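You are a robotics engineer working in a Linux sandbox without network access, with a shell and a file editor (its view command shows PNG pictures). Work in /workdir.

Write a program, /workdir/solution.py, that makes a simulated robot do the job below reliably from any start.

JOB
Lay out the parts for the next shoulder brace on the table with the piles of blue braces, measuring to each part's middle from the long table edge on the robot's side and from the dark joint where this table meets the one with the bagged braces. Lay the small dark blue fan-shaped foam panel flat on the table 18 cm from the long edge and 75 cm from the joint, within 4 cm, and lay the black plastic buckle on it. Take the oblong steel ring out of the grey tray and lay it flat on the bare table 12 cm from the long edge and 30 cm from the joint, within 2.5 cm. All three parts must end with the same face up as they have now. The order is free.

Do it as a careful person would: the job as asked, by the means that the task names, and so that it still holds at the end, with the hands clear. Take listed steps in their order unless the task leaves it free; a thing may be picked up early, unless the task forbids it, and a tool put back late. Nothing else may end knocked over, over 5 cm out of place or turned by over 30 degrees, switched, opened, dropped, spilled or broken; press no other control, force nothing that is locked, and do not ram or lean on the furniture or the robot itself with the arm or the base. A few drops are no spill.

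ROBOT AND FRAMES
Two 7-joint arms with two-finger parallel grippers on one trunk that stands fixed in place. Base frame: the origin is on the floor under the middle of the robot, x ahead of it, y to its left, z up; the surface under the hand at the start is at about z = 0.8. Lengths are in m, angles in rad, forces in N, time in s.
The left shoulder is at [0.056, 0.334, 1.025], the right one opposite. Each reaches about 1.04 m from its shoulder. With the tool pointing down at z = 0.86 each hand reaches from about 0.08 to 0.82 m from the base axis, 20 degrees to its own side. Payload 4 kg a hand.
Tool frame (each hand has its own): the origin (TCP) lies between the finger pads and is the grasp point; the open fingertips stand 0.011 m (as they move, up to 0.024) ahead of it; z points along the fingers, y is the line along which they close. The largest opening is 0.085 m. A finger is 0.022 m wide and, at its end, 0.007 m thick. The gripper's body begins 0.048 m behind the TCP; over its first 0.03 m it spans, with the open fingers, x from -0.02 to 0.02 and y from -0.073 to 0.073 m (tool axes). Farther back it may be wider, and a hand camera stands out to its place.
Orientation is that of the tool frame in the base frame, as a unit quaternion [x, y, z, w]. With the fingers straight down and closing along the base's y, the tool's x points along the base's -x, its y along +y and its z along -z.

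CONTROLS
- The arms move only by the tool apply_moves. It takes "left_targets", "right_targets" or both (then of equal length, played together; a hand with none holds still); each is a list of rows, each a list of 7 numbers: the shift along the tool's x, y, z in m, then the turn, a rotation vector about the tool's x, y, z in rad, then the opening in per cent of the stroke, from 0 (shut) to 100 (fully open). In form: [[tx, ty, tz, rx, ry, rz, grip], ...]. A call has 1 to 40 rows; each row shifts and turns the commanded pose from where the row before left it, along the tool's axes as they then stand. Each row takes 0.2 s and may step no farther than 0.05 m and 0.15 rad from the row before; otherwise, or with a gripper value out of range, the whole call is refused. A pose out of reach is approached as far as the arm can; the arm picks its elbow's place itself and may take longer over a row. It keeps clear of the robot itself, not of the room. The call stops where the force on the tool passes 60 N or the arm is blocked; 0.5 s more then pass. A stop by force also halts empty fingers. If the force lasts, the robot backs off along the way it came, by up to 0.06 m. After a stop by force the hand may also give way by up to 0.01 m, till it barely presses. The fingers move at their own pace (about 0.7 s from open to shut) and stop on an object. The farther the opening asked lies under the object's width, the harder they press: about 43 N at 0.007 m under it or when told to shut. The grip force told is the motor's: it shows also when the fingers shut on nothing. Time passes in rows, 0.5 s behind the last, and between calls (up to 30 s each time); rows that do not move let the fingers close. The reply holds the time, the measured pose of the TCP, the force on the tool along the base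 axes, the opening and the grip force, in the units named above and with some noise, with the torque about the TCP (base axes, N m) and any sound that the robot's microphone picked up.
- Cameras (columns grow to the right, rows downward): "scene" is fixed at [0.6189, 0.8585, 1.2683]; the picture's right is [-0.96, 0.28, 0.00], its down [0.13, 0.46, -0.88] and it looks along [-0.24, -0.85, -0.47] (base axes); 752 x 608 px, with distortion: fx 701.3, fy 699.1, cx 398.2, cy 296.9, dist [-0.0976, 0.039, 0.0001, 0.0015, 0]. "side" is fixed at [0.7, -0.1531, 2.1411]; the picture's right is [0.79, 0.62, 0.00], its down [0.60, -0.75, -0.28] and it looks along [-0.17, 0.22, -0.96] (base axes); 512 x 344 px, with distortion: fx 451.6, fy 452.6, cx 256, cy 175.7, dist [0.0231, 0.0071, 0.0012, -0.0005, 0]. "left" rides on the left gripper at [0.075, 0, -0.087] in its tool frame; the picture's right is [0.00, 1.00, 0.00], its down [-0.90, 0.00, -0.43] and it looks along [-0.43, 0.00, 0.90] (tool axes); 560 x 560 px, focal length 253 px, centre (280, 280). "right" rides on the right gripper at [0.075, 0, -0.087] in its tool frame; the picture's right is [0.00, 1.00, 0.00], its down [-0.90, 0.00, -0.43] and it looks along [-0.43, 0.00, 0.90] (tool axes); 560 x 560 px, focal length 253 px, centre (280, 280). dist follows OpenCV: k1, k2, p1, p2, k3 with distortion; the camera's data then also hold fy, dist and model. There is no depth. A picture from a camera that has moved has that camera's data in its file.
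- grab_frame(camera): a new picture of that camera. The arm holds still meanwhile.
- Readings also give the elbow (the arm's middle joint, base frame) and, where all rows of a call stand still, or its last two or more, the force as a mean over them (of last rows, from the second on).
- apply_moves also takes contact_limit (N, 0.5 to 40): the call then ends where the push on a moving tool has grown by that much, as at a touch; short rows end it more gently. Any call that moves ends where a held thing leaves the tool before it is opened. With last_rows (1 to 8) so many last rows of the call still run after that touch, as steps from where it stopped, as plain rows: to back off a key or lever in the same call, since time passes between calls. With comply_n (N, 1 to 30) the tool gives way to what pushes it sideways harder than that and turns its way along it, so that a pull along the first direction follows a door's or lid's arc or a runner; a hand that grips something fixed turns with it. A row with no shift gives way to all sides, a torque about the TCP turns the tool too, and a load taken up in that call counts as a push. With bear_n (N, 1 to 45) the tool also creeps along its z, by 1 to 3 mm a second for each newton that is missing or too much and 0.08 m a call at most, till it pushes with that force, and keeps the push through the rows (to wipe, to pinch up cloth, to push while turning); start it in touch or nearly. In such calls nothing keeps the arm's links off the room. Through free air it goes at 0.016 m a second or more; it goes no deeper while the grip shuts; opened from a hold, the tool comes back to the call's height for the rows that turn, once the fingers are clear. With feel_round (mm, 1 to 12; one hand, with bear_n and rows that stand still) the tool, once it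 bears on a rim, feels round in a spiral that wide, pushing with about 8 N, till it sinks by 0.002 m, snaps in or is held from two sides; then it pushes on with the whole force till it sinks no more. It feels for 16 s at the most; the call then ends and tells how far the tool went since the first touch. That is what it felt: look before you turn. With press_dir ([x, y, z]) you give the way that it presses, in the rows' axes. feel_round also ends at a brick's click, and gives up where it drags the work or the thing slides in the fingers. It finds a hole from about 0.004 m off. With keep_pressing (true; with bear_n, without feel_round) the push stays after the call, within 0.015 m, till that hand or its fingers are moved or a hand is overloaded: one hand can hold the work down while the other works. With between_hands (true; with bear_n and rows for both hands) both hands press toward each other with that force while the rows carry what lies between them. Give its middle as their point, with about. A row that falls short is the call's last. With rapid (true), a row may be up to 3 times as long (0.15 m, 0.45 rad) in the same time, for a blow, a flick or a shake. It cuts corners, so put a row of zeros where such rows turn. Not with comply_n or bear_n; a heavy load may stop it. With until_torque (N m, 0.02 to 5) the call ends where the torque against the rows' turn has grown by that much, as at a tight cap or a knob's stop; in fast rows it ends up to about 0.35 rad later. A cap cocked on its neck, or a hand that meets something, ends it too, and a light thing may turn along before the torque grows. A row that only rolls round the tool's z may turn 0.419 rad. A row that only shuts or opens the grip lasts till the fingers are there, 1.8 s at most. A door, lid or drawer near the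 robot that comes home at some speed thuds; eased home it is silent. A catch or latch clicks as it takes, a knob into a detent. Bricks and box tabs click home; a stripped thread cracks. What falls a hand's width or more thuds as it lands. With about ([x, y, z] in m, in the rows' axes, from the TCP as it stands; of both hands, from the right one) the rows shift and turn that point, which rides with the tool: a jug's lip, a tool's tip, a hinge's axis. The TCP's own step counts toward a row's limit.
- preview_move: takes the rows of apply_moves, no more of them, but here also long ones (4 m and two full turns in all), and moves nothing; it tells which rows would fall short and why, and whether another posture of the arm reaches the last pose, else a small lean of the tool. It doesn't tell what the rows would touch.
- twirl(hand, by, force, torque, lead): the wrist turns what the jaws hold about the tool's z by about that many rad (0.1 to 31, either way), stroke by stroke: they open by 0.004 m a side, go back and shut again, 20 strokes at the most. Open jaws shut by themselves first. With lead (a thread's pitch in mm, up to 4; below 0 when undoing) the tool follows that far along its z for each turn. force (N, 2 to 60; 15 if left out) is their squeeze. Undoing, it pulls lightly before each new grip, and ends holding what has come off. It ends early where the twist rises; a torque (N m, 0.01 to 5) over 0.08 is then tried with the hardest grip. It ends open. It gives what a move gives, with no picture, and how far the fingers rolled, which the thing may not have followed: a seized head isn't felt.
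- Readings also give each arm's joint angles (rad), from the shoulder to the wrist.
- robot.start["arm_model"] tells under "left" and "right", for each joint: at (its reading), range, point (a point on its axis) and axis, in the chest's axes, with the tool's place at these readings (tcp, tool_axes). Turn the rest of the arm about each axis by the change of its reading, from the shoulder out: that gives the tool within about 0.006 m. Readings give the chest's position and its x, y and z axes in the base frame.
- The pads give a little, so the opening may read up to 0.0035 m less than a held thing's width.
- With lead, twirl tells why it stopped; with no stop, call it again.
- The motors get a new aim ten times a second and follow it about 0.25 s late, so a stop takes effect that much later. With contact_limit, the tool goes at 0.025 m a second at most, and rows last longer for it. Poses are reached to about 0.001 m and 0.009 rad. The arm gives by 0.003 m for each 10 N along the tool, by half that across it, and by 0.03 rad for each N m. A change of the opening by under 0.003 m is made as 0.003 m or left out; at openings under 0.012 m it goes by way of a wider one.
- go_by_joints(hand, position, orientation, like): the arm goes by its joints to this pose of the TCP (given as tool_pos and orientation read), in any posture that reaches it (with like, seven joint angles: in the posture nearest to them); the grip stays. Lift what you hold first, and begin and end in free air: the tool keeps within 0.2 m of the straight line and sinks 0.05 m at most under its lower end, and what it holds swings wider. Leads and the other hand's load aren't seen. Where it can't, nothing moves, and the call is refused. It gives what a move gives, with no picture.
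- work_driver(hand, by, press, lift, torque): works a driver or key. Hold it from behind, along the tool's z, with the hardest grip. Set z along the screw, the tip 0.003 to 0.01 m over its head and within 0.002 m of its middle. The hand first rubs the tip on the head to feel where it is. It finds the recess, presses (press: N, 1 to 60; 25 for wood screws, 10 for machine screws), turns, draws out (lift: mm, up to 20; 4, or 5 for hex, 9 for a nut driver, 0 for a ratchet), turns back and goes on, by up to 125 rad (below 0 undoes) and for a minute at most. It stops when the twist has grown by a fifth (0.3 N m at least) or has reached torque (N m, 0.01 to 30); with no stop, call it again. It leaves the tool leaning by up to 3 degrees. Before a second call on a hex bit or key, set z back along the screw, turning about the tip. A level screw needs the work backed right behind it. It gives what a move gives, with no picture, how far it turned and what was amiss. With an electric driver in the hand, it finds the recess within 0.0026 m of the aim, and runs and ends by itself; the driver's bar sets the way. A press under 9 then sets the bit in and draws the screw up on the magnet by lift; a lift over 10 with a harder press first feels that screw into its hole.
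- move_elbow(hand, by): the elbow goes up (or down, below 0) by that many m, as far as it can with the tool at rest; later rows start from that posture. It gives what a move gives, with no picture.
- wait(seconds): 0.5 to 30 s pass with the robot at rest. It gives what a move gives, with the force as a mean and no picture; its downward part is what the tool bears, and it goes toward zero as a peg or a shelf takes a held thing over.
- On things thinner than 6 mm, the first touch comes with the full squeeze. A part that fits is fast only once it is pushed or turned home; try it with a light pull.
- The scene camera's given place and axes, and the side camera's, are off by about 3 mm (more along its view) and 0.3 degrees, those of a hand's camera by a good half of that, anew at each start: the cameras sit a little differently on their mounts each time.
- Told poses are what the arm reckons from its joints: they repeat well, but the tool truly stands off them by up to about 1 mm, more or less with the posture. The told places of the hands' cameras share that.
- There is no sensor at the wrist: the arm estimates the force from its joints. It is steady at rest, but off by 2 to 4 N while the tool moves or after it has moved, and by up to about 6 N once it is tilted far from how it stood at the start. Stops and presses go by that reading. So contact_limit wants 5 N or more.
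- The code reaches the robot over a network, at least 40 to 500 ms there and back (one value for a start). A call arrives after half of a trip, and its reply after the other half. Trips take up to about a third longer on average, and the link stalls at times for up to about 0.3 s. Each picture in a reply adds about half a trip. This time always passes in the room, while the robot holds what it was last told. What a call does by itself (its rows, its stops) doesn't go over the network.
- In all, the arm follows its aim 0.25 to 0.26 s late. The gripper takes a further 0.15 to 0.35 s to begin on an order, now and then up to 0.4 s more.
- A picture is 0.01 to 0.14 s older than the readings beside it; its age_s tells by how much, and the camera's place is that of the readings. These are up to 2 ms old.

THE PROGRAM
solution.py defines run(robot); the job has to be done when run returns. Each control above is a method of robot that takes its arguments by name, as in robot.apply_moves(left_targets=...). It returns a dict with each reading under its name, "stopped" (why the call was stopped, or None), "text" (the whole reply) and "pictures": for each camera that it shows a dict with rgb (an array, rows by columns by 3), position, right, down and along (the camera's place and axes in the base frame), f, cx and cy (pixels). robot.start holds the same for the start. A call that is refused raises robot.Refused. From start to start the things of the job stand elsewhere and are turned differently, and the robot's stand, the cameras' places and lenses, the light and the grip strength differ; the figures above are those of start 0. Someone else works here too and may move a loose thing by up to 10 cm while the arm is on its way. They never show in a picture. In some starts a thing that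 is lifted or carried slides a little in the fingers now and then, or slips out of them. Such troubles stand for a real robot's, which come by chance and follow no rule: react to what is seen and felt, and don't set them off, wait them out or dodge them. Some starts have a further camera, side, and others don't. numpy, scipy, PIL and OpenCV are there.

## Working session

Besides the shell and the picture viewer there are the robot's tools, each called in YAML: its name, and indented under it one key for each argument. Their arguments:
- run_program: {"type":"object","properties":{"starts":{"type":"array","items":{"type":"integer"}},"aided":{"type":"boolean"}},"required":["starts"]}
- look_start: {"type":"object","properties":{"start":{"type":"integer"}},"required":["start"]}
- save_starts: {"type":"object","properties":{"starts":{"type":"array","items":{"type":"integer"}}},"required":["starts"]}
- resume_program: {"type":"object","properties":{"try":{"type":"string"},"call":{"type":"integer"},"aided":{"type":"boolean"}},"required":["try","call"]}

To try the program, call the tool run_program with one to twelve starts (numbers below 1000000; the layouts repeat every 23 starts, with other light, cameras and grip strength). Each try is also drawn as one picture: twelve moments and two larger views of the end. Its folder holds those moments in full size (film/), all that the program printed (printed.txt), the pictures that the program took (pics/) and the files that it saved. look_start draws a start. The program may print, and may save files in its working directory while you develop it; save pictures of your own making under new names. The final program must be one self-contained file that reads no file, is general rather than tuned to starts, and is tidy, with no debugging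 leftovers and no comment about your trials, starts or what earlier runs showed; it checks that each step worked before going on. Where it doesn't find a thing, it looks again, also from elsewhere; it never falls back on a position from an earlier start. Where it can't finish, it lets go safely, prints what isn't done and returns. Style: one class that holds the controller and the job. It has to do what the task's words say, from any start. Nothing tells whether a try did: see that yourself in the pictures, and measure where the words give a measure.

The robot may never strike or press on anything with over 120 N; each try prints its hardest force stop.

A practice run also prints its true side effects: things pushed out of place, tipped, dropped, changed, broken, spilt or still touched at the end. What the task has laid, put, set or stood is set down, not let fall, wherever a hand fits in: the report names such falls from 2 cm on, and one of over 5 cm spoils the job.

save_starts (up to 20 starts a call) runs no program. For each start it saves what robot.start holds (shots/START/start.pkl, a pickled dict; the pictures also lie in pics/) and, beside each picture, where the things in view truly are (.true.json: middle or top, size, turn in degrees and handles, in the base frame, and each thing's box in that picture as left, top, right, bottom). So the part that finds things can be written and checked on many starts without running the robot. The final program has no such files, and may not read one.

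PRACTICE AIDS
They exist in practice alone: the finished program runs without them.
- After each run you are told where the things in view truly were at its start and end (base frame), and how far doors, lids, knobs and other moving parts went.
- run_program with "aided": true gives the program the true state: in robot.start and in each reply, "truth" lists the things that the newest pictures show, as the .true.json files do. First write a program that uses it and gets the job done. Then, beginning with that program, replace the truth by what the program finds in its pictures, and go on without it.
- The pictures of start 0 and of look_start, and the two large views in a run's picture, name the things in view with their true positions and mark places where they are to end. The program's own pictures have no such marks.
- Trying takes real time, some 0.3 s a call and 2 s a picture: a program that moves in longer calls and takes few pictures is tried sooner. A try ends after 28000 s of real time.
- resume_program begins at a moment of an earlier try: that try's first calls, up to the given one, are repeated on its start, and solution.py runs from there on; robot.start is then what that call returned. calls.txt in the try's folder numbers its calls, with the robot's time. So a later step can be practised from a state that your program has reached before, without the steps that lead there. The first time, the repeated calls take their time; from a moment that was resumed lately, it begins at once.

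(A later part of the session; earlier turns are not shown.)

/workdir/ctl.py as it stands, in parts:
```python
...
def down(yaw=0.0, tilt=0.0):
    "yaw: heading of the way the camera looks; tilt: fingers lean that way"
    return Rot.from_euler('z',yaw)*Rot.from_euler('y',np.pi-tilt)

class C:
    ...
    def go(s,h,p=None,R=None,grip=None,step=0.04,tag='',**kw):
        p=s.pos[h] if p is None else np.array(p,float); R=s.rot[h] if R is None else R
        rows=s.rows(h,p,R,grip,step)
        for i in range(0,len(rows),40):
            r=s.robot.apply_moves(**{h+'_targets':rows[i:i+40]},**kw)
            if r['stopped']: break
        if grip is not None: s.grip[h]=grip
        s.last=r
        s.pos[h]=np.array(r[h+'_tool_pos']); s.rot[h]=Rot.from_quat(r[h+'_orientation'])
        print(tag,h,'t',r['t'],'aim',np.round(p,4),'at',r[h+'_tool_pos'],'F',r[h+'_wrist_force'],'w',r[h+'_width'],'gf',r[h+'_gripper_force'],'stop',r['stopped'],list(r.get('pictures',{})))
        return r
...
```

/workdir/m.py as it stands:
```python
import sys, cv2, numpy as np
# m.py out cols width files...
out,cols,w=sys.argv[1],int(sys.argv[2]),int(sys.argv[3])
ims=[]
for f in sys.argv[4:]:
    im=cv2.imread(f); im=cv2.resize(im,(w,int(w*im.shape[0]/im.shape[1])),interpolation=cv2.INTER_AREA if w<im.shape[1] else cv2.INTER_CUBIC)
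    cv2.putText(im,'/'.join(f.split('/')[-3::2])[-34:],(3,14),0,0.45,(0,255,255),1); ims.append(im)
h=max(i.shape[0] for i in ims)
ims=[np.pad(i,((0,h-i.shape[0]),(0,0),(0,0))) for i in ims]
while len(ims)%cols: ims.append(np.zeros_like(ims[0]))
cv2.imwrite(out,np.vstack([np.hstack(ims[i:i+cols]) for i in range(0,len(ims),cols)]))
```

run_program:
  starts: [0,2,8]
  aided: true

```text
start 0: the program ran to its end; ended at 32 s after 17 calls; force stops 0; side effects: none; picture: runs/005_start0/film.png
truly, at the start (base frame, m): foam panel middle [0.481, 0.14, 0.805], turned 0.0 degrees; buckle middle [0.671, 0.338, 0.805], turned -69.0 degrees; strap ring middle [0.55, -0.28, 0.806], turned 0.0 degrees; marker pen middle [0.55, 0.31, 0.809], turned 0.0 degrees; empty grey tray middle [0.55, -0.28, 0.817], turned 0.0 degrees; blue date stamp middle [0.668, 0.191, 0.825], turned -42.0 degrees; pen middle [0.585, 0.52, 0.805], turned -17.0 degrees
truly, at the end (base frame, m): foam panel middle [0.521, -0.066, 0.804]; buckle middle [0.671, 0.338, 0.805], turned -69.0 degrees; strap ring middle [0.55, -0.28, 0.806], turned 0.0 degrees; empty grey tray middle [0.55, -0.28, 0.817], turned 0.0 degrees; blue date stamp middle [0.668, 0.191, 0.825], turned -42.0 degrees; marker pen middle [0.55, 0.31, 0.809], turned 0.0 degrees
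 right t 4.2 aim [ 0.35 -0.42  1.08] at [0.3494, -0.4192, 1.0804] F [0.6, -2.8, 1.4] w 0.0852 gf 0.0 stop None []
 left t 6.4 aim [0.411  0.1114 0.87  ] at [0.4106, 0.1107, 0.8703] F [-0.6, 1.5, 1.3] w 0.0852 gf 0.0 stop None []
 left t 7.2 aim [0.411  0.1114 0.835 ] at [0.4118, 0.1121, 0.8341] F [-2.4, -0.6, 1.4] w 0.0852 gf 0.1 stop None []
 left t 10.2 aim [0.411  0.1114 0.8   ] at [0.4111, 0.1103, 0.8107] F [-0.6, -1.6, 2.5] w 0.0852 gf 0.2 stop stopped in row 11 (left hand): the force on the tool changed by as much as was asked; the commanded pose now lies on the row's line, as far along as the tool got []
{'name': 'foam panel', 'centre': [0.481, 0.14, 0.805], 'size': [0.238, 0.19, 0.009], 'yaw': 0.0, 'tilt': 0, 'foot_top_z': [0.8, 0.809]}
bear 20.1 [0.4114, 0.1114, 0.8243] [-1.2, 0.0, 4.2] 0.0043 18.5 None
{'name': 'foam panel', 'centre': [0.457, 0.074, 0.824], 'corners': [[0.51, 0.156, 0.803], [0.355, 0.098, 0.804], [0.468, -0.054, 0.813], [0.546, 0.053, 0.822]], 'top_z': 0.851}
 left t 22.6 aim [0.4114 0.1114 0.8743] at [0.411, 0.1116, 0.8727] F [-1.4, -0.8, 0.3] w 0.0043 gf 18.9 stop None []
{'name': 'foam panel', 'centre': [0.457, 0.074, 0.868], 'corners': [[0.509, 0.157, 0.848], [0.355, 0.097, 0.852], [0.468, -0.052, 0.851], [0.546, 0.054, 0.862]], 'top_z': 0.897}
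 left t 26.0 aim [ 0.441  -0.0684  0.8727] at [0.4418, -0.0685, 0.8729] F [-1.6, -0.5, 0.4] w 0.0043 gf 18.4 stop None []
{'name': 'foam panel', 'centre': [0.489, -0.105, 0.868], 'corners': [[0.539, -0.021, 0.849], [0.386, -0.084, 0.853], [0.504, -0.231, 0.85], [0.582, -0.097, 0.862]], 'top_z': 0.897}
 left t 28.0 aim [ 0.4418 -0.0685  0.83  ] at [0.4421, -0.0687, 0.829] F [-0.6, 0.1, 2.4] w 0.0043 gf 18.3 stop None []
 left t 29.7 aim [ 0.4421 -0.0687  0.829 ] at [0.4421, -0.0686, 0.8292] F [-0.6, 0.0, 2.4] w 0.0852 gf 0.0 stop None []
 left t 31.3 aim [ 0.4421 -0.0686  0.9792] at [0.442, -0.0688, 0.9804] F [-0.3, -0.4, 0.5] w 0.0852 gf 0.1 stop None []
{'name': 'foam panel', 'centre': [0.521, -0.066, 0.804], 'corners': [[0.517, 0.04, 0.806], [0.397, -0.103, 0.805], [0.627, -0.165, 0.806], [0.611, -0.025, 0.806]], 'top_z': 0.808}

start 2: the program ran to its end; ended at 24 s after 17 calls; force stops 0; side effects: none; picture: runs/005_start2/film.png
truly, at the start (base frame, m): foam panel middle [0.481, 0.09, 0.805], turned 0.0 degrees; buckle middle [0.465, 0.366, 0.805], turned -116.0 degrees; strap ring middle [0.55, -0.33, 0.806], turned 0.0 degrees; marker pen middle [0.55, 0.26, 0.809], turned 0.0 degrees; blue date stamp middle [0.668, 0.141, 0.825], turned -42.0 degrees; pen middle [0.585, 0.47, 0.805], turned -17.0 degrees; empty grey tray middle [0.55, -0.33, 0.817], turned 0.0 degrees
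truly, at the end (base frame, m): foam panel middle [0.506, 0.133, 0.804]; buckle middle [0.465, 0.366, 0.805], turned -116.0 degrees; strap ring middle [0.55, -0.33, 0.806], turned 0.0 degrees; empty grey tray middle [0.55, -0.33, 0.817], turned 0.0 degrees; blue date stamp middle [0.668, 0.141, 0.825], turned -42.0 degrees; marker pen middle [0.55, 0.26, 0.809], turned 0.0 degrees
 right t 4.1 aim [ 0.35 -0.42  1.08] at [0.3501, -0.4206, 1.0796] F [-1.0, -0.6, 0.7] w 0.0851 gf 0.0 stop None []
 left t 6.5 aim [0.513  0.0334 0.87  ] at [0.5128, 0.0334, 0.869] F [-0.6, 1.7, 0.3] w 0.0763 gf 0.1 stop None []
 left t 7.3 aim [0.513  0.0334 0.835 ] at [0.5134, 0.0331, 0.8367] F [-1.2, 1.0, 1.1] w 0.0763 gf 0.0 stop None []
 left t 10.2 aim [0.513  0.0334 0.8   ] at [0.5126, 0.0327, 0.814] F [0.4, 1.6, 0.7] w 0.0763 gf 0.6 stop stopped in row 11 (left hand): the force on the tool changed by as much as was asked; the commanded pose now lies on the row's line, as far along as the tool got []
{'name': 'foam panel', 'centre': [0.506, 0.133, 0.804], 'corners': [[0.491, 0.238, 0.806], [0.387, 0.083, 0.804], [0.622, 0.045, 0.806], [0.592, 0.183, 0.806]], 'top_z': 0.808}
bear 13.7 [0.5137, 0.0329, 0.8219] [-0.6, 1.8, -0.2] 0.0444 0.0 stopped in row 6 (left hand): the held thing left the tool; the commanded pose is now the measured one
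{'name': 'foam panel', 'centre': [0.506, 0.133, 0.804], 'corners': [[0.491, 0.238, 0.806], [0.387, 0.083, 0.805], [0.622, 0.045, 0.806], [0.592, 0.183, 0.806]], 'top_z': 0.808}
 left t 15.9 aim [0.5137 0.0329 0.8719] at [0.514, 0.0324, 0.872] F [-0.2, 1.4, -0.7] w 0.0 gf 18.4 stop None []
{'name': 'foam panel', 'centre': [0.506, 0.133, 0.804], 'corners': [[0.491, 0.238, 0.806], [0.387, 0.083, 0.805], [0.622, 0.045, 0.806], [0.592, 0.183, 0.806]], 'top_z': 0.808}
 left t 19.2 aim [ 0.544  -0.1476  0.872 ] at [0.5432, -0.1469, 0.8718] F [-0.6, 1.4, -0.8] w 0.0 gf 18.7 stop None []
{'name': 'foam panel', 'centre': [0.506, 0.133, 0.804], 'corners': [[0.491, 0.238, 0.806], [0.387, 0.083, 0.805], [0.622, 0.045, 0.806], [0.592, 0.183, 0.806]], 'top_z': 0.808}
 left t 21.0 aim [ 0.5432 -0.1469  0.83  ] at [0.5444, -0.1466, 0.8296] F [0.4, 0.6, 0.7] w 0.0 gf 18.3 stop None []
 left t 22.7 aim [ 0.5444 -0.1466  0.8296] at [0.5443, -0.1467, 0.83] F [0.5, 0.3, 0.7] w 0.0763 gf 0.0 stop None []
 left t 24.1 aim [ 0.5443 -0.1467  0.98  ] at [0.543, -0.1471, 0.9803] F [-0.4, 1.1, -0.2] w 0.0763 gf 0.0 stop None []
{'name': 'foam panel', 'centre': [0.506, 0.133, 0.804], 'corners': [[0.491, 0.238, 0.806], [0.387, 0.083, 0.805], [0.622, 0.045, 0.806], [0.592, 0.183, 0.806]], 'top_z': 0.808}

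start 8: the program ran to its end; ended at 17 s after 10 calls; force stops 0; side effects: none; picture: runs/005_start8/film.png
truly, at the start (base frame, m): foam panel middle [0.531, 0.09, 0.805], turned 0.0 degrees; buckle middle [0.751, 0.25, 0.805], turned -84.0 degrees; strap ring middle [0.6, -0.33, 0.806], turned 0.0 degrees; marker pen middle [0.6, 0.26, 0.809], turned 0.0 degrees; pen middle [0.635, 0.47, 0.805], turned -17.0 degrees; blue date stamp middle [0.718, 0.141, 0.825], turned -42.0 degrees; empty grey tray middle [0.6, -0.33, 0.817], turned 0.0 degrees
truly, at the end (base frame, m): foam panel middle [0.56, -0.105, 0.804]; buckle middle [0.751, 0.25, 0.805], turned -84.0 degrees; strap ring middle [0.6, -0.33, 0.806], turned 0.0 degrees; empty grey tray middle [0.6, -0.33, 0.817], turned 0.0 degrees; blue date stamp middle [0.718, 0.141, 0.825], turned -42.0 degrees; marker pen middle [0.6, 0.26, 0.809], turned 0.0 degrees
 right t 3.5 aim [ 0.35 -0.42  1.08] at [0.3502, -0.4204, 1.0796] F [1.2, 0.2, -0.4] w 0.0853 gf 0.1 stop None []
 left t 5.7 aim [0.548 0.082 0.87 ] at [0.5475, 0.0817, 0.8687] F [0.1, 1.0, -1.7] w 0.0592 gf 0.1 stop None []
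 left t 6.7 aim [0.548 0.082 0.835] at [0.5493, 0.082, 0.8367] F [0.3, -0.2, 1.4] w 0.0592 gf 0.0 stop None []
 left t 8.9 aim [0.548 0.082 0.8  ] at [0.549, 0.0815, 0.8258] F [1.9, 0.6, 4.0] w 0.0597 gf 0.4 stop stopped in row 7 (left hand): the force on the tool changed by as much as was asked; the commanded pose now lies on the row's line, as far along as the tool got []
{'name': 'foam panel', 'centre': [0.531, 0.072, 0.804], 'corners': [[0.515, 0.176, 0.804], [0.414, 0.019, 0.805], [0.648, -0.014, 0.806], [0.615, 0.123, 0.804]], 'top_z': 0.809}
bear 14.3 [0.5787, -0.0975, 0.8246] [0.2, 2.4, 6.3] 0.0603 2.1 None
{'name': 'foam panel', 'centre': [0.56, -0.104, 0.805], 'corners': [[0.543, -0.002, 0.804], [0.444, -0.158, 0.804], [0.676, -0.189, 0.806], [0.644, -0.052, 0.804]], 'top_z': 0.809}
 left t 16.7 aim [ 0.5787 -0.0975  0.9746] at [0.5796, -0.099, 0.9718] F [0.1, -1.6, 0.2] w 0.0592 gf 0.0 stop None []
{'name': 'foam panel', 'centre': [0.56, -0.105, 0.804], 'corners': [[0.542, -0.002, 0.806], [0.443, -0.16, 0.805], [0.68, -0.189, 0.806], [0.644, -0.053, 0.806]], 'top_z': 0.808}
```

```bash
cd /workdir; R=runs/005_start0; python3 m.py v/a.png 4 480 $(ls $R/pics/*.png | grep -v 000_ ) $R/film/11*
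```

```text
(no output)
```

View /workdir/v/a.png

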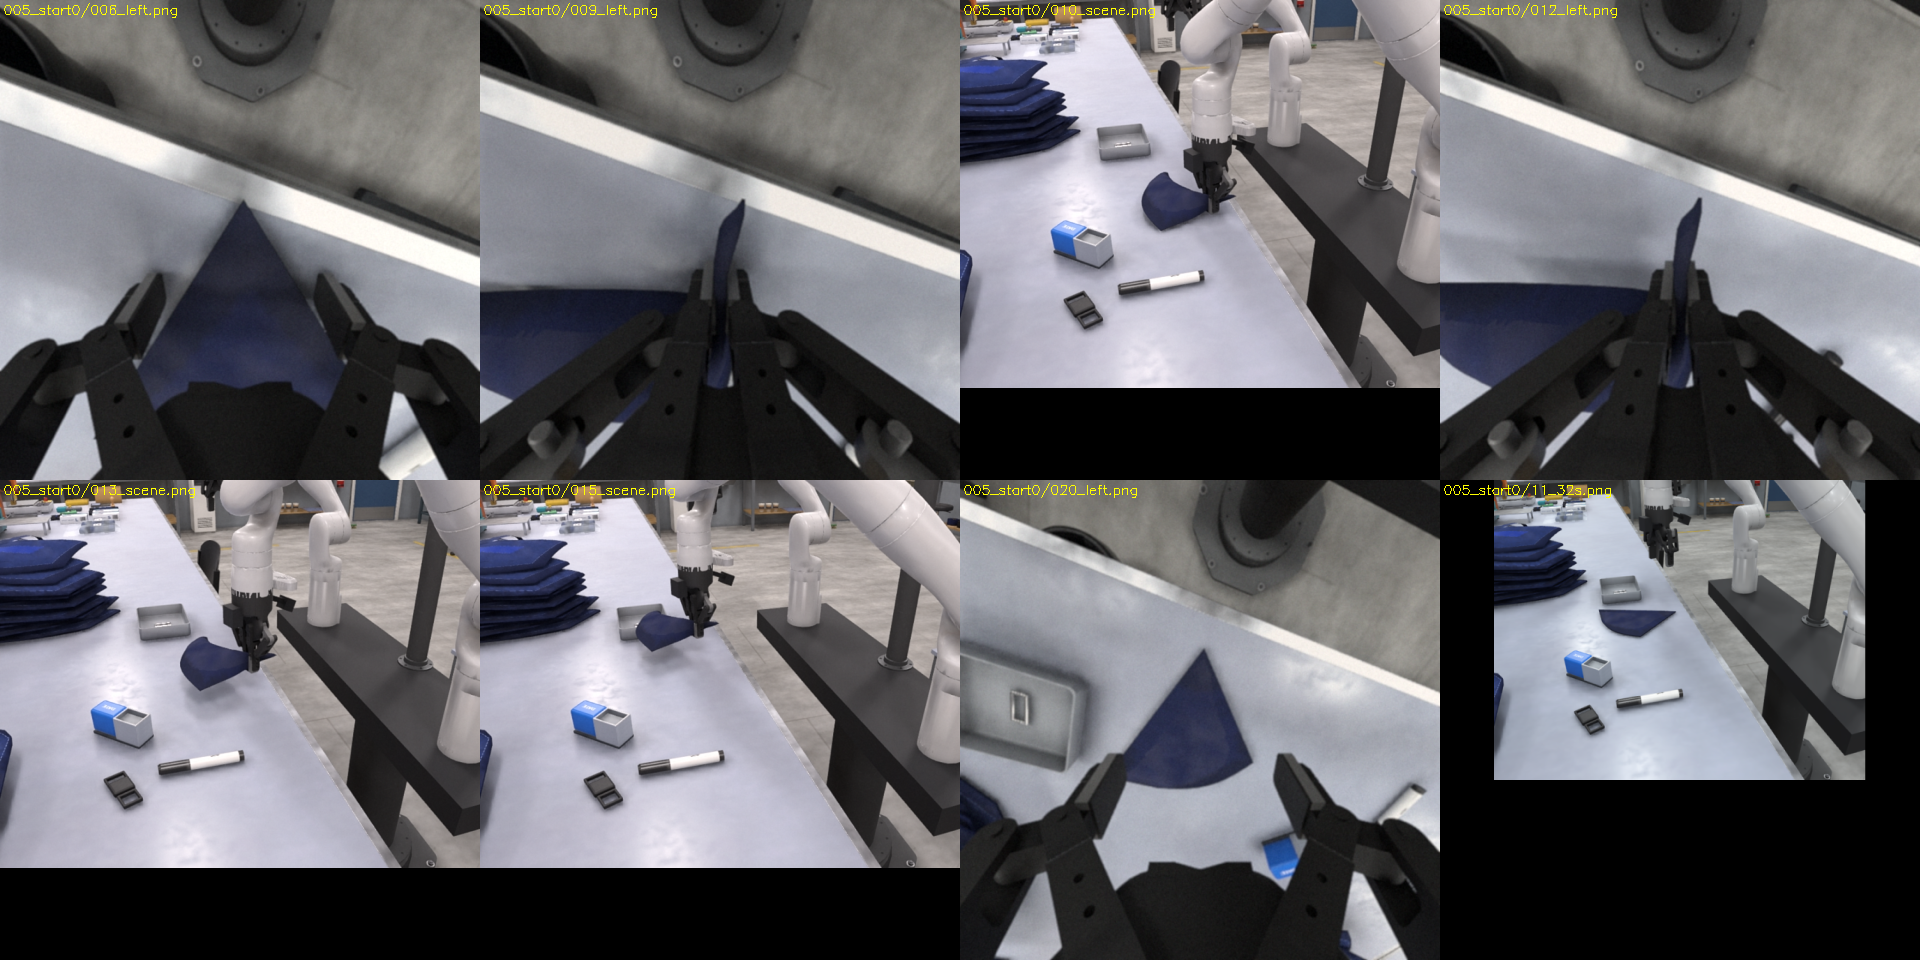

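```bash
cd /workdir; cat > exp4.py <<'E'
import pickle
def run(robot):
    c=C(robot); log=[]
    def snap(h,tag):
        robot.apply_moves(**{h+'_targets':[[0,0,0,0,0,0,c.grip[h]]]})
        r=robot.grab_frame(camera=h); c.last=r
        log.append(dict(tag=tag,hand=h,pic=r['pictures'][h],truth=r['truth'],width=r[h+'_width']))
        print(tag,[(a['name'],a['centre'],a.get('yaw')) for a in r['truth'] if a['name'] in('foam panel','buckle','strap ring','empty grey tray')])
        return r
    T={a['name']:a for a in robot.start['truth']}
    def upd(r):
        for a in r['truth']: T[a['name']]=a
    c.go('right',[0.56,-0.28,1.12],down(0.3)); upd(snap('right','survey'))
    c.go('left',[0.57,0.22,1.13],down(0)); upd(snap('left','survey'))
    c.go('left',[0.57,0.52,1.13],down(0)); upd(snap('left','survey'))
    b=T['buckle']; p=np.array(b['centre'][:2]); d=p-[0.056,0.334]; hd=np.arctan2(d[1],d[0])
    tilt=0.35 if np.linalg.norm(d)>0.66 else 0
    c.go('left',[*p,0.91],down(hd,tilt)); upd(snap('left','buckle'))
    c.go('left',[*p,0.87],down(hd,tilt),grip=66); upd(snap('left','buckle'))
    c.go('left',[0.45,0.45,1.05],down(0),grip=100)
    p=np.array(T['strap ring']['centre'][:2])
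    c.go('right',[*p,0.98],down(0.1)); upd(snap('right','ring'))
    c.go('right',[*p,0.90],down(0.1),grip=48); upd(snap('right','ring'))
    c.go('right',[*p,0.86],down(0.1)); upd(snap('right','ring'))
    c.go('right',[*p,0.95],down(0.1))
    if abs(T['buckle']['centre'][0]-0.671)<0.001:
        c.go('right',[0.6,-0.1,0.95]); c.go('right',[0.6,-0.1,0.84])
        for g in (100,90,80,66,55,40,26,12,0):
            c.go('right',[0.6,-0.1,0.832],grip=g)
            c.go('right',[0.6,-0.1,0.80],step=0.002,contact_limit=6,tag='TOUCH')
            snap('right','cal')
            c.go('right',[0.6,-0.1,0.832])
        c.go('right',[0.6,-0.1,0.95])
    pickle.dump(log,open('log.pkl','wb'))
E
cat ctl.py exp4.py > solution.py
```

```text
(no output)
```

run_program:
  starts: [0,1,2,3,5,7,8,11]
  aided: true

```text
start 0: the program crashed; ended at 5 s after 3 calls; force stops 0; side effects: none; picture: runs/006_start0/film.png
truly, at the start (base frame, m): foam panel middle [0.481, 0.14, 0.805], turned 0.0 degrees; buckle middle [0.671, 0.338, 0.805], turned -69.0 degrees; strap ring middle [0.55, -0.28, 0.806], turned 0.0 degrees; marker pen middle [0.55, 0.31, 0.809], turned 0.0 degrees; empty grey tray middle [0.55, -0.28, 0.817], turned 0.0 degrees; blue date stamp middle [0.668, 0.191, 0.825], turned -42.0 degrees; pen middle [0.585, 0.52, 0.805], turned -17.0 degrees
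truly, at the end (base frame, m): foam panel middle [0.481, 0.14, 0.805], turned 0.0 degrees; buckle middle [0.671, 0.338, 0.805], turned -69.0 degrees; strap ring middle [0.55, -0.28, 0.806], turned 0.0 degrees; marker pen middle [0.55, 0.31, 0.809], turned 0.0 degrees; empty grey tray middle [0.55, -0.28, 0.817], turned 0.0 degrees; blue date stamp middle [0.668, 0.191, 0.825], turned -42.0 degrees; pen middle [0.585, 0.52, 0.805], turned -17.0 degrees
 right t 2.9 aim [ 0.56 -0.28  1.12] at [0.5599, -0.2786, 1.1207] F [0.8, -2.1, -0.7] w 0.0852 gf 0.0 stop None []
Traceback (most recent call last):
  File "solution.py", line 53, in run
    c.go('right',[0.56,-0.28,1.12],down(0.3)); upd(snap('right','survey'))
                                                   ~~~~^^^^^^^^^^^^^^^^^^
  File "solution.py", line 47, in snap
    log.append(dict(tag=tag,hand=h,pic=r['pictures'][h],truth=r['truth'],width=r[h+'_width']))
                                                                               ~^^^^^^^^^^^^
KeyError: 'right_width'

start 1: the program crashed; ended at 5 s after 3 calls; force stops 0; side effects: none; picture: runs/006_start1/film.png
truly, at the start (base frame, m): foam panel middle [0.495, 0.006, 0.805], turned -86.0 degrees; buckle middle [0.441, 0.42, 0.805], turned 129.0 degrees; strap ring middle [0.55, -0.33, 0.806], turned 0.0 degrees; marker pen middle [0.55, 0.26, 0.809], turned 0.0 degrees; blue date stamp middle [0.668, 0.141, 0.825], turned -42.0 degrees; empty grey tray middle [0.55, -0.33, 0.817], turned 0.0 degrees; pen middle [0.585, 0.47, 0.805], turned -17.0 degrees
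truly, at the end (base frame, m): foam panel middle [0.495, 0.006, 0.805], turned -86.0 degrees; buckle middle [0.441, 0.42, 0.805], turned 129.0 degrees; strap ring middle [0.55, -0.33, 0.806], turned 0.0 degrees; marker pen middle [0.55, 0.26, 0.809], turned 0.0 degrees; blue date stamp middle [0.668, 0.141, 0.825], turned -42.0 degrees; empty grey tray middle [0.55, -0.33, 0.817], turned 0.0 degrees; pen middle [0.585, 0.47, 0.805], turned -17.0 degrees
 right t 2.7 aim [ 0.56 -0.28  1.12] at [0.5604, -0.2782, 1.1201] F [1.2, 1.0, 0.1] w 0.0851 gf 0.0 stop None []
Traceback (most recent call last):
  File "solution.py", line 53, in run
    c.go('right',[0.56,-0.28,1.12],down(0.3)); upd(snap('right','survey'))
                                                   ~~~~^^^^^^^^^^^^^^^^^^
  File "solution.py", line 47, in snap
    log.append(dict(tag=tag,hand=h,pic=r['pictures'][h],truth=r['truth'],width=r[h+'_width']))
                                                                               ~^^^^^^^^^^^^
KeyError: 'right_width'

start 2: the program crashed; ended at 5 s after 3 calls; force stops 0; side effects: none; picture: runs/006_start2/film.png
truly, at the start (base frame, m): foam panel middle [0.481, 0.09, 0.805], turned 0.0 degrees; buckle middle [0.465, 0.366, 0.805], turned -116.0 degrees; strap ring middle [0.55, -0.33, 0.806], turned 0.0 degrees; marker pen middle [0.55, 0.26, 0.809], turned 0.0 degrees; blue date stamp middle [0.668, 0.141, 0.825], turned -42.0 degrees; pen middle [0.585, 0.47, 0.805], turned -17.0 degrees; empty grey tray middle [0.55, -0.33, 0.817], turned 0.0 degrees
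truly, at the end (base frame, m): foam panel middle [0.481, 0.09, 0.805], turned 0.0 degrees; buckle middle [0.465, 0.366, 0.805], turned -116.0 degrees; strap ring middle [0.55, -0.33, 0.806], turned 0.0 degrees; marker pen middle [0.55, 0.26, 0.809], turned 0.0 degrees; empty grey tray middle [0.55, -0.33, 0.817], turned 0.0 degrees; blue date stamp middle [0.668, 0.141, 0.825], turned -42.0 degrees; pen middle [0.585, 0.47, 0.805], turned -17.0 degrees
 right t 2.8 aim [ 0.56 -0.28  1.12] at [0.56, -0.2792, 1.1202] F [-1.2, 0.6, 2.1] w 0.0851 gf 0.0 stop None []
Traceback (most recent call last):
  File "solution.py", line 53, in run
    c.go('right',[0.56,-0.28,1.12],down(0.3)); upd(snap('right','survey'))
                                                   ~~~~^^^^^^^^^^^^^^^^^^
  File "solution.py", line 47, in snap
    log.append(dict(tag=tag,hand=h,pic=r['pictures'][h],truth=r['truth'],width=r[h+'_width']))
                                                                               ~^^^^^^^^^^^^
KeyError: 'right_width'

start 3: the program crashed; ended at 2 s after 3 calls; force stops 0; side effects: none; picture: runs/006_start3/film.png
truly, at the start (base frame, m): foam panel middle [0.491, -0.012, 0.805], turned 86.0 degrees; buckle middle [0.546, 0.184, 0.805], turned -23.0 degrees; strap ring middle [0.55, -0.33, 0.806], turned 0.0 degrees; marker pen middle [0.55, 0.26, 0.809], turned 0.0 degrees; empty grey tray middle [0.55, -0.33, 0.817], turned 0.0 degrees; blue date stamp middle [0.668, 0.141, 0.825], turned -42.0 degrees
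truly, at the end (base frame, m): foam panel middle [0.491, -0.012, 0.805], turned 86.0 degrees; buckle middle [0.546, 0.184, 0.805], turned -23.0 degrees; strap ring middle [0.55, -0.33, 0.806], turned 0.0 degrees; empty grey tray middle [0.55, -0.33, 0.817], turned 0.0 degrees; marker pen middle [0.55, 0.26, 0.809], turned 0.0 degrees; blue date stamp middle [0.668, 0.141, 0.825], turned -42.0 degrees
 right t 1.6 aim [ 0.56 -0.28  1.12] at [0.5603, -0.2808, 1.1198] F [0.4, 0.3, -0.3] w 0.0853 gf 0.1 stop None []
Traceback (most recent call last):
  File "solution.py", line 53, in run
    c.go('right',[0.56,-0.28,1.12],down(0.3)); upd(snap('right','survey'))
                                                   ~~~~^^^^^^^^^^^^^^^^^^
  File "solution.py", line 47, in snap
    log.append(dict(tag=tag,hand=h,pic=r['pictures'][h],truth=r['truth'],width=r[h+'_width']))
                                                                               ~^^^^^^^^^^^^
KeyError: 'right_width'

start 5: the program crashed; ended at 4 s after 3 calls; force stops 0; side effects: none; picture: runs/006_start5/film.png
truly, at the start (base frame, m): foam panel middle [0.447, -0.001, 0.805], turned -93.0 degrees; buckle middle [0.675, 0.315, 0.805], turned -146.0 degrees; strap ring middle [0.55, -0.28, 0.806], turned 0.0 degrees; marker pen middle [0.55, 0.31, 0.809], turned 0.0 degrees; pen middle [0.585, 0.52, 0.805], turned -17.0 degrees; blue date stamp middle [0.668, 0.191, 0.825], turned -42.0 degrees; empty grey tray middle [0.55, -0.28, 0.817], turned 0.0 degrees
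truly, at the end (base frame, m): foam panel middle [0.447, -0.001, 0.805], turned -93.0 degrees; buckle middle [0.675, 0.315, 0.805], turned -146.0 degrees; strap ring middle [0.55, -0.28, 0.806], turned 0.0 degrees; marker pen middle [0.55, 0.31, 0.809], turned 0.0 degrees; empty grey tray middle [0.55, -0.28, 0.817], turned 0.0 degrees; pen middle [0.585, 0.52, 0.805], turned -17.0 degrees; blue date stamp middle [0.668, 0.191, 0.825], turned -42.0 degrees
 right t 2.5 aim [ 0.56 -0.28  1.12] at [0.56, -0.2797, 1.12] F [-0.3, 0.6, -0.3] w 0.0852 gf 0.1 stop None []
Traceback (most recent call last):
  File "solution.py", line 53, in run
    c.go('right',[0.56,-0.28,1.12],down(0.3)); upd(snap('right','survey'))
                                                   ~~~~^^^^^^^^^^^^^^^^^^
  File "solution.py", line 47, in snap
    log.append(dict(tag=tag,hand=h,pic=r['pictures'][h],truth=r['truth'],width=r[h+'_width']))
                                                                               ~^^^^^^^^^^^^
KeyError: 'right_width'

start 7: the program crashed; ended at 4 s after 3 calls; force stops 0; side effects: none; picture: runs/006_start7/film.png
truly, at the start (base frame, m): foam panel middle [0.481, 0.09, 0.805], turned 0.0 degrees; buckle middle [0.822, 0.538, 0.805], turned 28.0 degrees; strap ring middle [0.55, -0.33, 0.806], turned 0.0 degrees; empty grey tray middle [0.55, -0.33, 0.817], turned 0.0 degrees; marker pen middle [0.55, 0.26, 0.809], turned 0.0 degrees; blue date stamp middle [0.668, 0.141, 0.825], turned -42.0 degrees; pen middle [0.585, 0.47, 0.805], turned -17.0 degrees
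truly, at the end (base frame, m): foam panel middle [0.481, 0.09, 0.805], turned 0.0 degrees; buckle middle [0.822, 0.538, 0.805], turned 28.0 degrees; strap ring middle [0.55, -0.33, 0.806], turned 0.0 degrees; empty grey tray middle [0.55, -0.33, 0.817], turned 0.0 degrees; marker pen middle [0.55, 0.26, 0.809], turned 0.0 degrees; blue date stamp middle [0.668, 0.141, 0.825], turned -42.0 degrees; pen middle [0.585, 0.47, 0.805], turned -17.0 degrees
 right t 2.6 aim [ 0.56 -0.28  1.12] at [0.5596, -0.2799, 1.1204] F [-1.7, -0.5, 0.5] w 0.0853 gf 0.2 stop None []
Traceback (most recent call last):
  File "solution.py", line 53, in run
    c.go('right',[0.56,-0.28,1.12],down(0.3)); upd(snap('right','survey'))
                                                   ~~~~^^^^^^^^^^^^^^^^^^
  File "solution.py", line 47, in snap
    log.append(dict(tag=tag,hand=h,pic=r['pictures'][h],truth=r['truth'],width=r[h+'_width']))
                                                                               ~^^^^^^^^^^^^
KeyError: 'right_width'

start 8: the program crashed; ended at 4 s after 3 calls; force stops 0; side effects: none; picture: runs/006_start8/film.png
truly, at the start (base frame, m): foam panel middle [0.531, 0.09, 0.805], turned 0.0 degrees; buckle middle [0.751, 0.25, 0.805], turned -84.0 degrees; strap ring middle [0.6, -0.33, 0.806], turned 0.0 degrees; marker pen middle [0.6, 0.26, 0.809], turned 0.0 degrees; pen middle [0.635, 0.47, 0.805], turned -17.0 degrees; blue date stamp middle [0.718, 0.141, 0.825], turned -42.0 degrees; empty grey tray middle [0.6, -0.33, 0.817], turned 0.0 degrees
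truly, at the end (base frame, m): foam panel middle [0.531, 0.09, 0.805], turned 0.0 degrees; buckle middle [0.751, 0.25, 0.805], turned -84.0 degrees; strap ring middle [0.6, -0.33, 0.806], turned 0.0 degrees; marker pen middle [0.6, 0.26, 0.809], turned 0.0 degrees; empty grey tray middle [0.6, -0.33, 0.817], turned 0.0 degrees; pen middle [0.635, 0.47, 0.805], turned -17.0 degrees; blue date stamp middle [0.718, 0.141, 0.825], turned -42.0 degrees
 right t 1.9 aim [ 0.56 -0.28  1.12] at [0.5598, -0.2806, 1.1204] F [-0.8, -0.5, -1.6] w 0.0853 gf 0.0 stop None []
Traceback (most recent call last):
  File "solution.py", line 53, in run
    c.go('right',[0.56,-0.28,1.12],down(0.3)); upd(snap('right','survey'))
                                                   ~~~~^^^^^^^^^^^^^^^^^^
  File "solution.py", line 47, in snap
    log.append(dict(tag=tag,hand=h,pic=r['pictures'][h],truth=r['truth'],width=r[h+'_width']))
                                                                               ~^^^^^^^^^^^^
KeyError: 'right_width'

start 11: the program crashed; ended at 3 s after 3 calls; force stops 0; side effects: none; picture: runs/006_start11/film.png
truly, at the start (base frame, m): foam panel middle [0.531, 0.09, 0.805], turned 0.0 degrees; buckle middle [0.577, 0.313, 0.805], turned 157.0 degrees; strap ring middle [0.6, -0.33, 0.806], turned 0.0 degrees; marker pen middle [0.6, 0.26, 0.809], turned 0.0 degrees; pen middle [0.635, 0.47, 0.805], turned -17.0 degrees; blue date stamp middle [0.718, 0.141, 0.825], turned -42.0 degrees; empty grey tray middle [0.6, -0.33, 0.817], turned 0.0 degrees
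truly, at the end (base frame, m): foam panel middle [0.531, 0.09, 0.805], turned 0.0 degrees; buckle middle [0.577, 0.313, 0.805], turned 157.0 degrees; strap ring middle [0.6, -0.33, 0.806], turned 0.0 degrees; marker pen middle [0.6, 0.26, 0.809], turned 0.0 degrees; empty grey tray middle [0.6, -0.33, 0.817], turned 0.0 degrees; pen middle [0.635, 0.47, 0.805], turned -17.0 degrees; blue date stamp middle [0.718, 0.141, 0.825], turned -42.0 degrees
 right t 1.9 aim [ 0.56 -0.28  1.12] at [0.5601, -0.2805, 1.1206] F [1.1, 0.9, -0.9] w 0.0853 gf 0.2 stop None []
Traceback (most recent call last):
  File "solution.py", line 53, in run
    c.go('right',[0.56,-0.28,1.12],down(0.3)); upd(snap('right','survey'))
                                                   ~~~~^^^^^^^^^^^^^^^^^^
  File "solution.py", line 47, in snap
    log.append(dict(tag=tag,hand=h,pic=r['pictures'][h],truth=r['truth'],width=r[h+'_width']))
                                                                               ~^^^^^^^^^^^^
KeyError: 'right_width'
```

```bash
cd /workdir; ls runs/006_start0; grep TOUCH runs/006_start0/printed.txt | cut -c1-120
```

```text
calls.txt
film
film.png
pics
printed.txt
solution.py
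```

```bash
cd /workdir; python3 - <<'E'
s=open('exp4.py').read()
s=s.replace("        robot.apply_moves(**{h+'_targets':[[0,0,0,0,0,0,c.grip[h]]]})","        m=robot.apply_moves(**{h+'_targets':[[0,0,0,0,0,0,c.grip[h]]]})").replace("width=r[h+'_width']","width=m[h+'_width']")
s=s.replace("print(tag,[(a['name'],a['centre'],a.get('yaw')) for a in r['truth'] if a['name'] in('foam panel','buckle','strap ring','empty grey tray')])","pass")
open('exp4.py','w').write(s)
s=open('ctl.py').read()
s=s.replace("        print(tag,h,'t'","        if tag or np.linalg.norm(s.pos[h]-p)>0.004: print(tag,h,'t'")
open('ctl.py','w').write(s)
E
cat ctl.py exp4.py > solution.py; grep -n "m=robot\|width=" solution.py
```

```text
45:        m=robot.apply_moves(**{h+'_targets':[[0,0,0,0,0,0,c.grip[h]]]})
47:        log.append(dict(tag=tag,hand=h,pic=r['pictures'][h],truth=r['truth'],width=m[h+'_width']))
```

run_program:
  starts: [0,1,2,3,5,7,8,11]
  aided: true

```text
start 0: the program ran to its end; ended at 87 s after 74 calls; force stops 0; side effects: none; picture: runs/007_start0/film.png
truly, at the start (base frame, m): foam panel middle [0.481, 0.14, 0.805], turned 0.0 degrees; buckle middle [0.671, 0.338, 0.805], turned -69.0 degrees; strap ring middle [0.55, -0.28, 0.806], turned 0.0 degrees; marker pen middle [0.55, 0.31, 0.809], turned 0.0 degrees; empty grey tray middle [0.55, -0.28, 0.817], turned 0.0 degrees; blue date stamp middle [0.668, 0.191, 0.825], turned -42.0 degrees; pen middle [0.585, 0.52, 0.805], turned -17.0 degrees
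truly, at the end (base frame, m): foam panel middle [0.481, 0.14, 0.805], turned 0.0 degrees; buckle middle [0.671, 0.338, 0.805], turned -69.0 degrees; strap ring middle [0.55, -0.28, 0.806], turned 0.0 degrees; empty grey tray middle [0.55, -0.28, 0.817], turned 0.0 degrees; pen middle [0.585, 0.52, 0.805], turned -17.0 degrees; marker pen middle [0.55, 0.31, 0.809], turned 0.0 degrees; blue date stamp middle [0.668, 0.191, 0.825], turned -42.0 degrees
TOUCH right t 36.3 aim [ 0.6 -0.1  0.8] at [0.6, -0.1002, 0.8118] F [-0.6, -1.3, 2.1] w 0.0852 gf 0.3 stop stopped in row 13 (right hand): the force on the tool changed by as much as was asked; the commanded pose now lies on the row's line, as far along as the tool got []
TOUCH right t 43.0 aim [ 0.6 -0.1  0.8] at [0.6004, -0.1005, 0.8147] F [-0.2, -3.0, 2.0] w 0.0772 gf 0.7 stop stopped in row 13 (right hand): the force on the tool changed by as much as was asked; the commanded pose now lies on the row's line, as far along as the tool got []
TOUCH right t 49.4 aim [ 0.6 -0.1  0.8] at [0.6009, -0.1, 0.8175] F [1.6, -3.1, 1.9] w 0.0679 gf 1.2 stop stopped in row 12 (right hand): the force on the tool changed by as much as was asked; the commanded pose now lies on the row's line, as far along as the tool got []
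TOUCH right t 55.2 aim [ 0.6 -0.1  0.8] at [0.6007, -0.1003, 0.8206] F [-2.0, -2.2, 0.8] w 0.0559 gf 0.2 stop stopped in row 10 (right hand): the force on the tool changed by as much as was asked; the commanded pose now lies on the row's line, as far along as the tool got []
TOUCH right t 60.9 aim [ 0.6 -0.1  0.8] at [0.5996, -0.0996, 0.8223] F [-0.4, -2.7, 3.0] w 0.0473 gf 0.3 stop stopped in row 9 (right hand): the force on the tool changed by as much as was asked; the commanded pose now lies on the row's line, as far along as the tool got []
TOUCH right t 66.5 aim [ 0.6 -0.1  0.8] at [0.6002, -0.1003, 0.8241] F [0.4, -2.5, 1.6] w 0.034 gf 0.3 stop stopped in row 8 (right hand): the force on the tool changed by as much as was asked; the commanded pose now lies on the row's line, as far along as the tool got []
TOUCH right t 72.0 aim [ 0.6 -0.1  0.8] at [0.6, -0.1006, 0.8248] F [-1.3, -2.7, 0.1] w 0.0221 gf 0.2 stop stopped in row 7 (right hand): the force on the tool changed by as much as was asked; the commanded pose now lies on the row's line, as far along as the tool got []
TOUCH right t 77.3 aim [ 0.6 -0.1  0.8] at [0.6003, -0.1, 0.825] F [-0.2, -3.1, 1.2] w 0.01 gf 0.1 stop stopped in row 6 (right hand): the force on the tool changed by as much as was asked; the commanded pose now lies on the row's line, as far along as the tool got []
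TOUCH right t 83.0 aim [ 0.6 -0.1  0.8] at [0.5999, -0.1004, 0.8245] F [-0.2, -0.4, 0.0] w 0.0 gf 34.0 stop stopped in row 8 (right hand): the force on the tool changed by as much as was asked; the commanded pose now lies on the row's line, as far along as the tool got []

start 1: the program ran to its end; ended at 31 s after 26 calls; force stops 0; side effects: none; picture: runs/007_start1/film.png
truly, at the start (base frame, m): foam panel middle [0.495, 0.006, 0.805], turned -86.0 degrees; buckle middle [0.441, 0.42, 0.805], turned 129.0 degrees; strap ring middle [0.55, -0.33, 0.806], turned 0.0 degrees; marker pen middle [0.55, 0.26, 0.809], turned 0.0 degrees; blue date stamp middle [0.668, 0.141, 0.825], turned -42.0 degrees; empty grey tray middle [0.55, -0.33, 0.817], turned 0.0 degrees; pen middle [0.585, 0.47, 0.805], turned -17.0 degrees
truly, at the end (base frame, m): foam panel middle [0.495, 0.006, 0.805], turned -86.0 degrees; buckle middle [0.441, 0.42, 0.805], turned 129.0 degrees; strap ring middle [0.55, -0.33, 0.806], turned 0.0 degrees; empty grey tray middle [0.55, -0.33, 0.817], turned 0.0 degrees; pen middle [0.585, 0.47, 0.805], turned -17.0 degrees; marker pen middle [0.55, 0.26, 0.809], turned 0.0 degrees; blue date stamp middle [0.668, 0.141, 0.825], turned -42.0 degrees

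start 2: the program ran to its end; ended at 27 s after 26 calls; force stops 0; side effects: none; picture: runs/007_start2/film.png
truly, at the start (base frame, m): foam panel middle [0.481, 0.09, 0.805], turned 0.0 degrees; buckle middle [0.465, 0.366, 0.805], turned -116.0 degrees; strap ring middle [0.55, -0.33, 0.806], turned 0.0 degrees; marker pen middle [0.55, 0.26, 0.809], turned 0.0 degrees; blue date stamp middle [0.668, 0.141, 0.825], turned -42.0 degrees; pen middle [0.585, 0.47, 0.805], turned -17.0 degrees; empty grey tray middle [0.55, -0.33, 0.817], turned 0.0 degrees
truly, at the end (base frame, m): foam panel middle [0.481, 0.09, 0.805], turned 0.0 degrees; buckle middle [0.465, 0.366, 0.805], turned -116.0 degrees; strap ring middle [0.55, -0.33, 0.806], turned 0.0 degrees; empty grey tray middle [0.55, -0.33, 0.817], turned 0.0 degrees; pen middle [0.585, 0.47, 0.805], turned -17.0 degrees; marker pen middle [0.55, 0.26, 0.809], turned 0.0 degrees; blue date stamp middle [0.668, 0.141, 0.825], turned -42.0 degrees

start 3: the program ran to its end; ended at 24 s after 26 calls; force stops 0; side effects: none; picture: runs/007_start3/film.png
truly, at the start (base frame, m): foam panel middle [0.491, -0.012, 0.805], turned 86.0 degrees; buckle middle [0.546, 0.184, 0.805], turned -23.0 degrees; strap ring middle [0.55, -0.33, 0.806], turned 0.0 degrees; marker pen middle [0.55, 0.26, 0.809], turned 0.0 degrees; empty grey tray middle [0.55, -0.33, 0.817], turned 0.0 degrees; blue date stamp middle [0.668, 0.141, 0.825], turned -42.0 degrees
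truly, at the end (base frame, m): foam panel middle [0.491, -0.012, 0.805], turned 86.0 degrees; buckle middle [0.474, 0.189, 0.805], turned -24.0 degrees; strap ring middle [0.55, -0.33, 0.806], turned 0.0 degrees; empty grey tray middle [0.55, -0.33, 0.817], turned 0.0 degrees; pen middle [0.585, 0.47, 0.805], turned -17.0 degrees; marker pen middle [0.55, 0.26, 0.809], turned 0.0 degrees; blue date stamp middle [0.668, 0.141, 0.825], turned -42.0 degrees

start 5: the program ran to its end; ended at 29 s after 26 calls; force stops 0; side effects: none; picture: runs/007_start5/film.png
truly, at the start (base frame, m): foam panel middle [0.447, -0.001, 0.805], turned -93.0 degrees; buckle middle [0.675, 0.315, 0.805], turned -146.0 degrees; strap ring middle [0.55, -0.28, 0.806], turned 0.0 degrees; marker pen middle [0.55, 0.31, 0.809], turned 0.0 degrees; pen middle [0.585, 0.52, 0.805], turned -17.0 degrees; blue date stamp middle [0.668, 0.191, 0.825], turned -42.0 degrees; empty grey tray middle [0.55, -0.28, 0.817], turned 0.0 degrees
truly, at the end (base frame, m): foam panel middle [0.447, -0.001, 0.805], turned -93.0 degrees; buckle middle [0.675, 0.315, 0.805], turned -146.0 degrees; strap ring middle [0.584, -0.223, 0.806], turned 2.0 degrees; empty grey tray middle [0.55, -0.28, 0.817], turned 0.0 degrees; pen middle [0.585, 0.52, 0.805], turned -17.0 degrees; marker pen middle [0.55, 0.31, 0.809], turned 0.0 degrees; blue date stamp middle [0.668, 0.191, 0.825], turned -42.0 degrees

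start 7: the program ran to its end; ended at 24 s after 26 calls; force stops 0; side effects: none; picture: runs/007_start7/film.png
truly, at the start (base frame, m): foam panel middle [0.481, 0.09, 0.805], turned 0.0 degrees; buckle middle [0.822, 0.538, 0.805], turned 28.0 degrees; strap ring middle [0.55, -0.33, 0.806], turned 0.0 degrees; empty grey tray middle [0.55, -0.33, 0.817], turned 0.0 degrees; marker pen middle [0.55, 0.26, 0.809], turned 0.0 degrees; blue date stamp middle [0.668, 0.141, 0.825], turned -42.0 degrees; pen middle [0.585, 0.47, 0.805], turned -17.0 degrees
truly, at the end (base frame, m): foam panel middle [0.481, 0.09, 0.805], turned 0.0 degrees; buckle middle [0.822, 0.538, 0.805], turned 28.0 degrees; strap ring middle [0.55, -0.33, 0.806], turned 0.0 degrees; empty grey tray middle [0.55, -0.33, 0.817], turned 0.0 degrees; pen middle [0.585, 0.47, 0.805], turned -17.0 degrees; marker pen middle [0.55, 0.26, 0.809], turned 0.0 degrees; blue date stamp middle [0.668, 0.141, 0.825], turned -42.0 degrees

start 8: the program ran to its end; ended at 35 s after 26 calls; force stops 0; side effects: none; picture: runs/007_start8/film.png
truly, at the start (base frame, m): foam panel middle [0.531, 0.09, 0.805], turned 0.0 degrees; buckle middle [0.751, 0.25, 0.805], turned -84.0 degrees; strap ring middle [0.6, -0.33, 0.806], turned 0.0 degrees; marker pen middle [0.6, 0.26, 0.809], turned 0.0 degrees; pen middle [0.635, 0.47, 0.805], turned -17.0 degrees; blue date stamp middle [0.718, 0.141, 0.825], turned -42.0 degrees; empty grey tray middle [0.6, -0.33, 0.817], turned 0.0 degrees
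truly, at the end (base frame, m): foam panel middle [0.531, 0.09, 0.805], turned 0.0 degrees; buckle middle [0.751, 0.25, 0.805], turned -84.0 degrees; strap ring middle [0.6, -0.33, 0.806], turned 0.0 degrees; empty grey tray middle [0.6, -0.33, 0.817], turned 0.0 degrees; pen middle [0.635, 0.47, 0.805], turned -17.0 degrees; marker pen middle [0.6, 0.26, 0.809], turned 0.0 degrees

start 11: the program ran to its end; ended at 29 s after 26 calls; force stops 0; side effects: none; picture: runs/007_start11/film.png
truly, at the start (base frame, m): foam panel middle [0.531, 0.09, 0.805], turned 0.0 degrees; buckle middle [0.577, 0.313, 0.805], turned 157.0 degrees; strap ring middle [0.6, -0.33, 0.806], turned 0.0 degrees; marker pen middle [0.6, 0.26, 0.809], turned 0.0 degrees; pen middle [0.635, 0.47, 0.805], turned -17.0 degrees; blue date stamp middle [0.718, 0.141, 0.825], turned -42.0 degrees; empty grey tray middle [0.6, -0.33, 0.817], turned 0.0 degrees
truly, at the end (base frame, m): foam panel middle [0.531, 0.09, 0.805], turned 0.0 degrees; buckle middle [0.577, 0.313, 0.805], turned 157.0 degrees; strap ring middle [0.6, -0.33, 0.806], turned 0.0 degrees; empty grey tray middle [0.6, -0.33, 0.817], turned 0.0 degrees; pen middle [0.635, 0.47, 0.805], turned -17.0 degrees; marker pen middle [0.6, 0.26, 0.809], turned 0.0 degrees
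```

```bash
cd /workdir; cat > sheet.py <<'E'
import pickle,sys,cv2,numpy as np
def sheet(ims,cols,out):
    h=max(i.shape[0] for i in ims); w=max(i.shape[1] for i in ims)
    ims=[np.pad(i,((0,h-i.shape[0]),(0,w-i.shape[1]),(0,0))) for i in ims]
    while len(ims)%cols: ims.append(np.zeros_like(ims[0]))
    cv2.imwrite(out,np.vstack([np.hstack(ims[i:i+cols]) for i in range(0,len(ims),cols)]))
E
python3 - <<'E'
import pickle,cv2
from sheet import *
ims=[]
for s in (7,5):
    L=pickle.load(open(f'runs/007_start{s}/log.pkl','rb'))
    for e in L[:8]: ims.append(cv2.resize(e['pic']['rgb'][:,:,::-1],(480,480),interpolation=cv2.INTER_AREA))
sheet(ims[:8]+ims[12:],4,'v/a.png')
E
```

```text
(no output)
```

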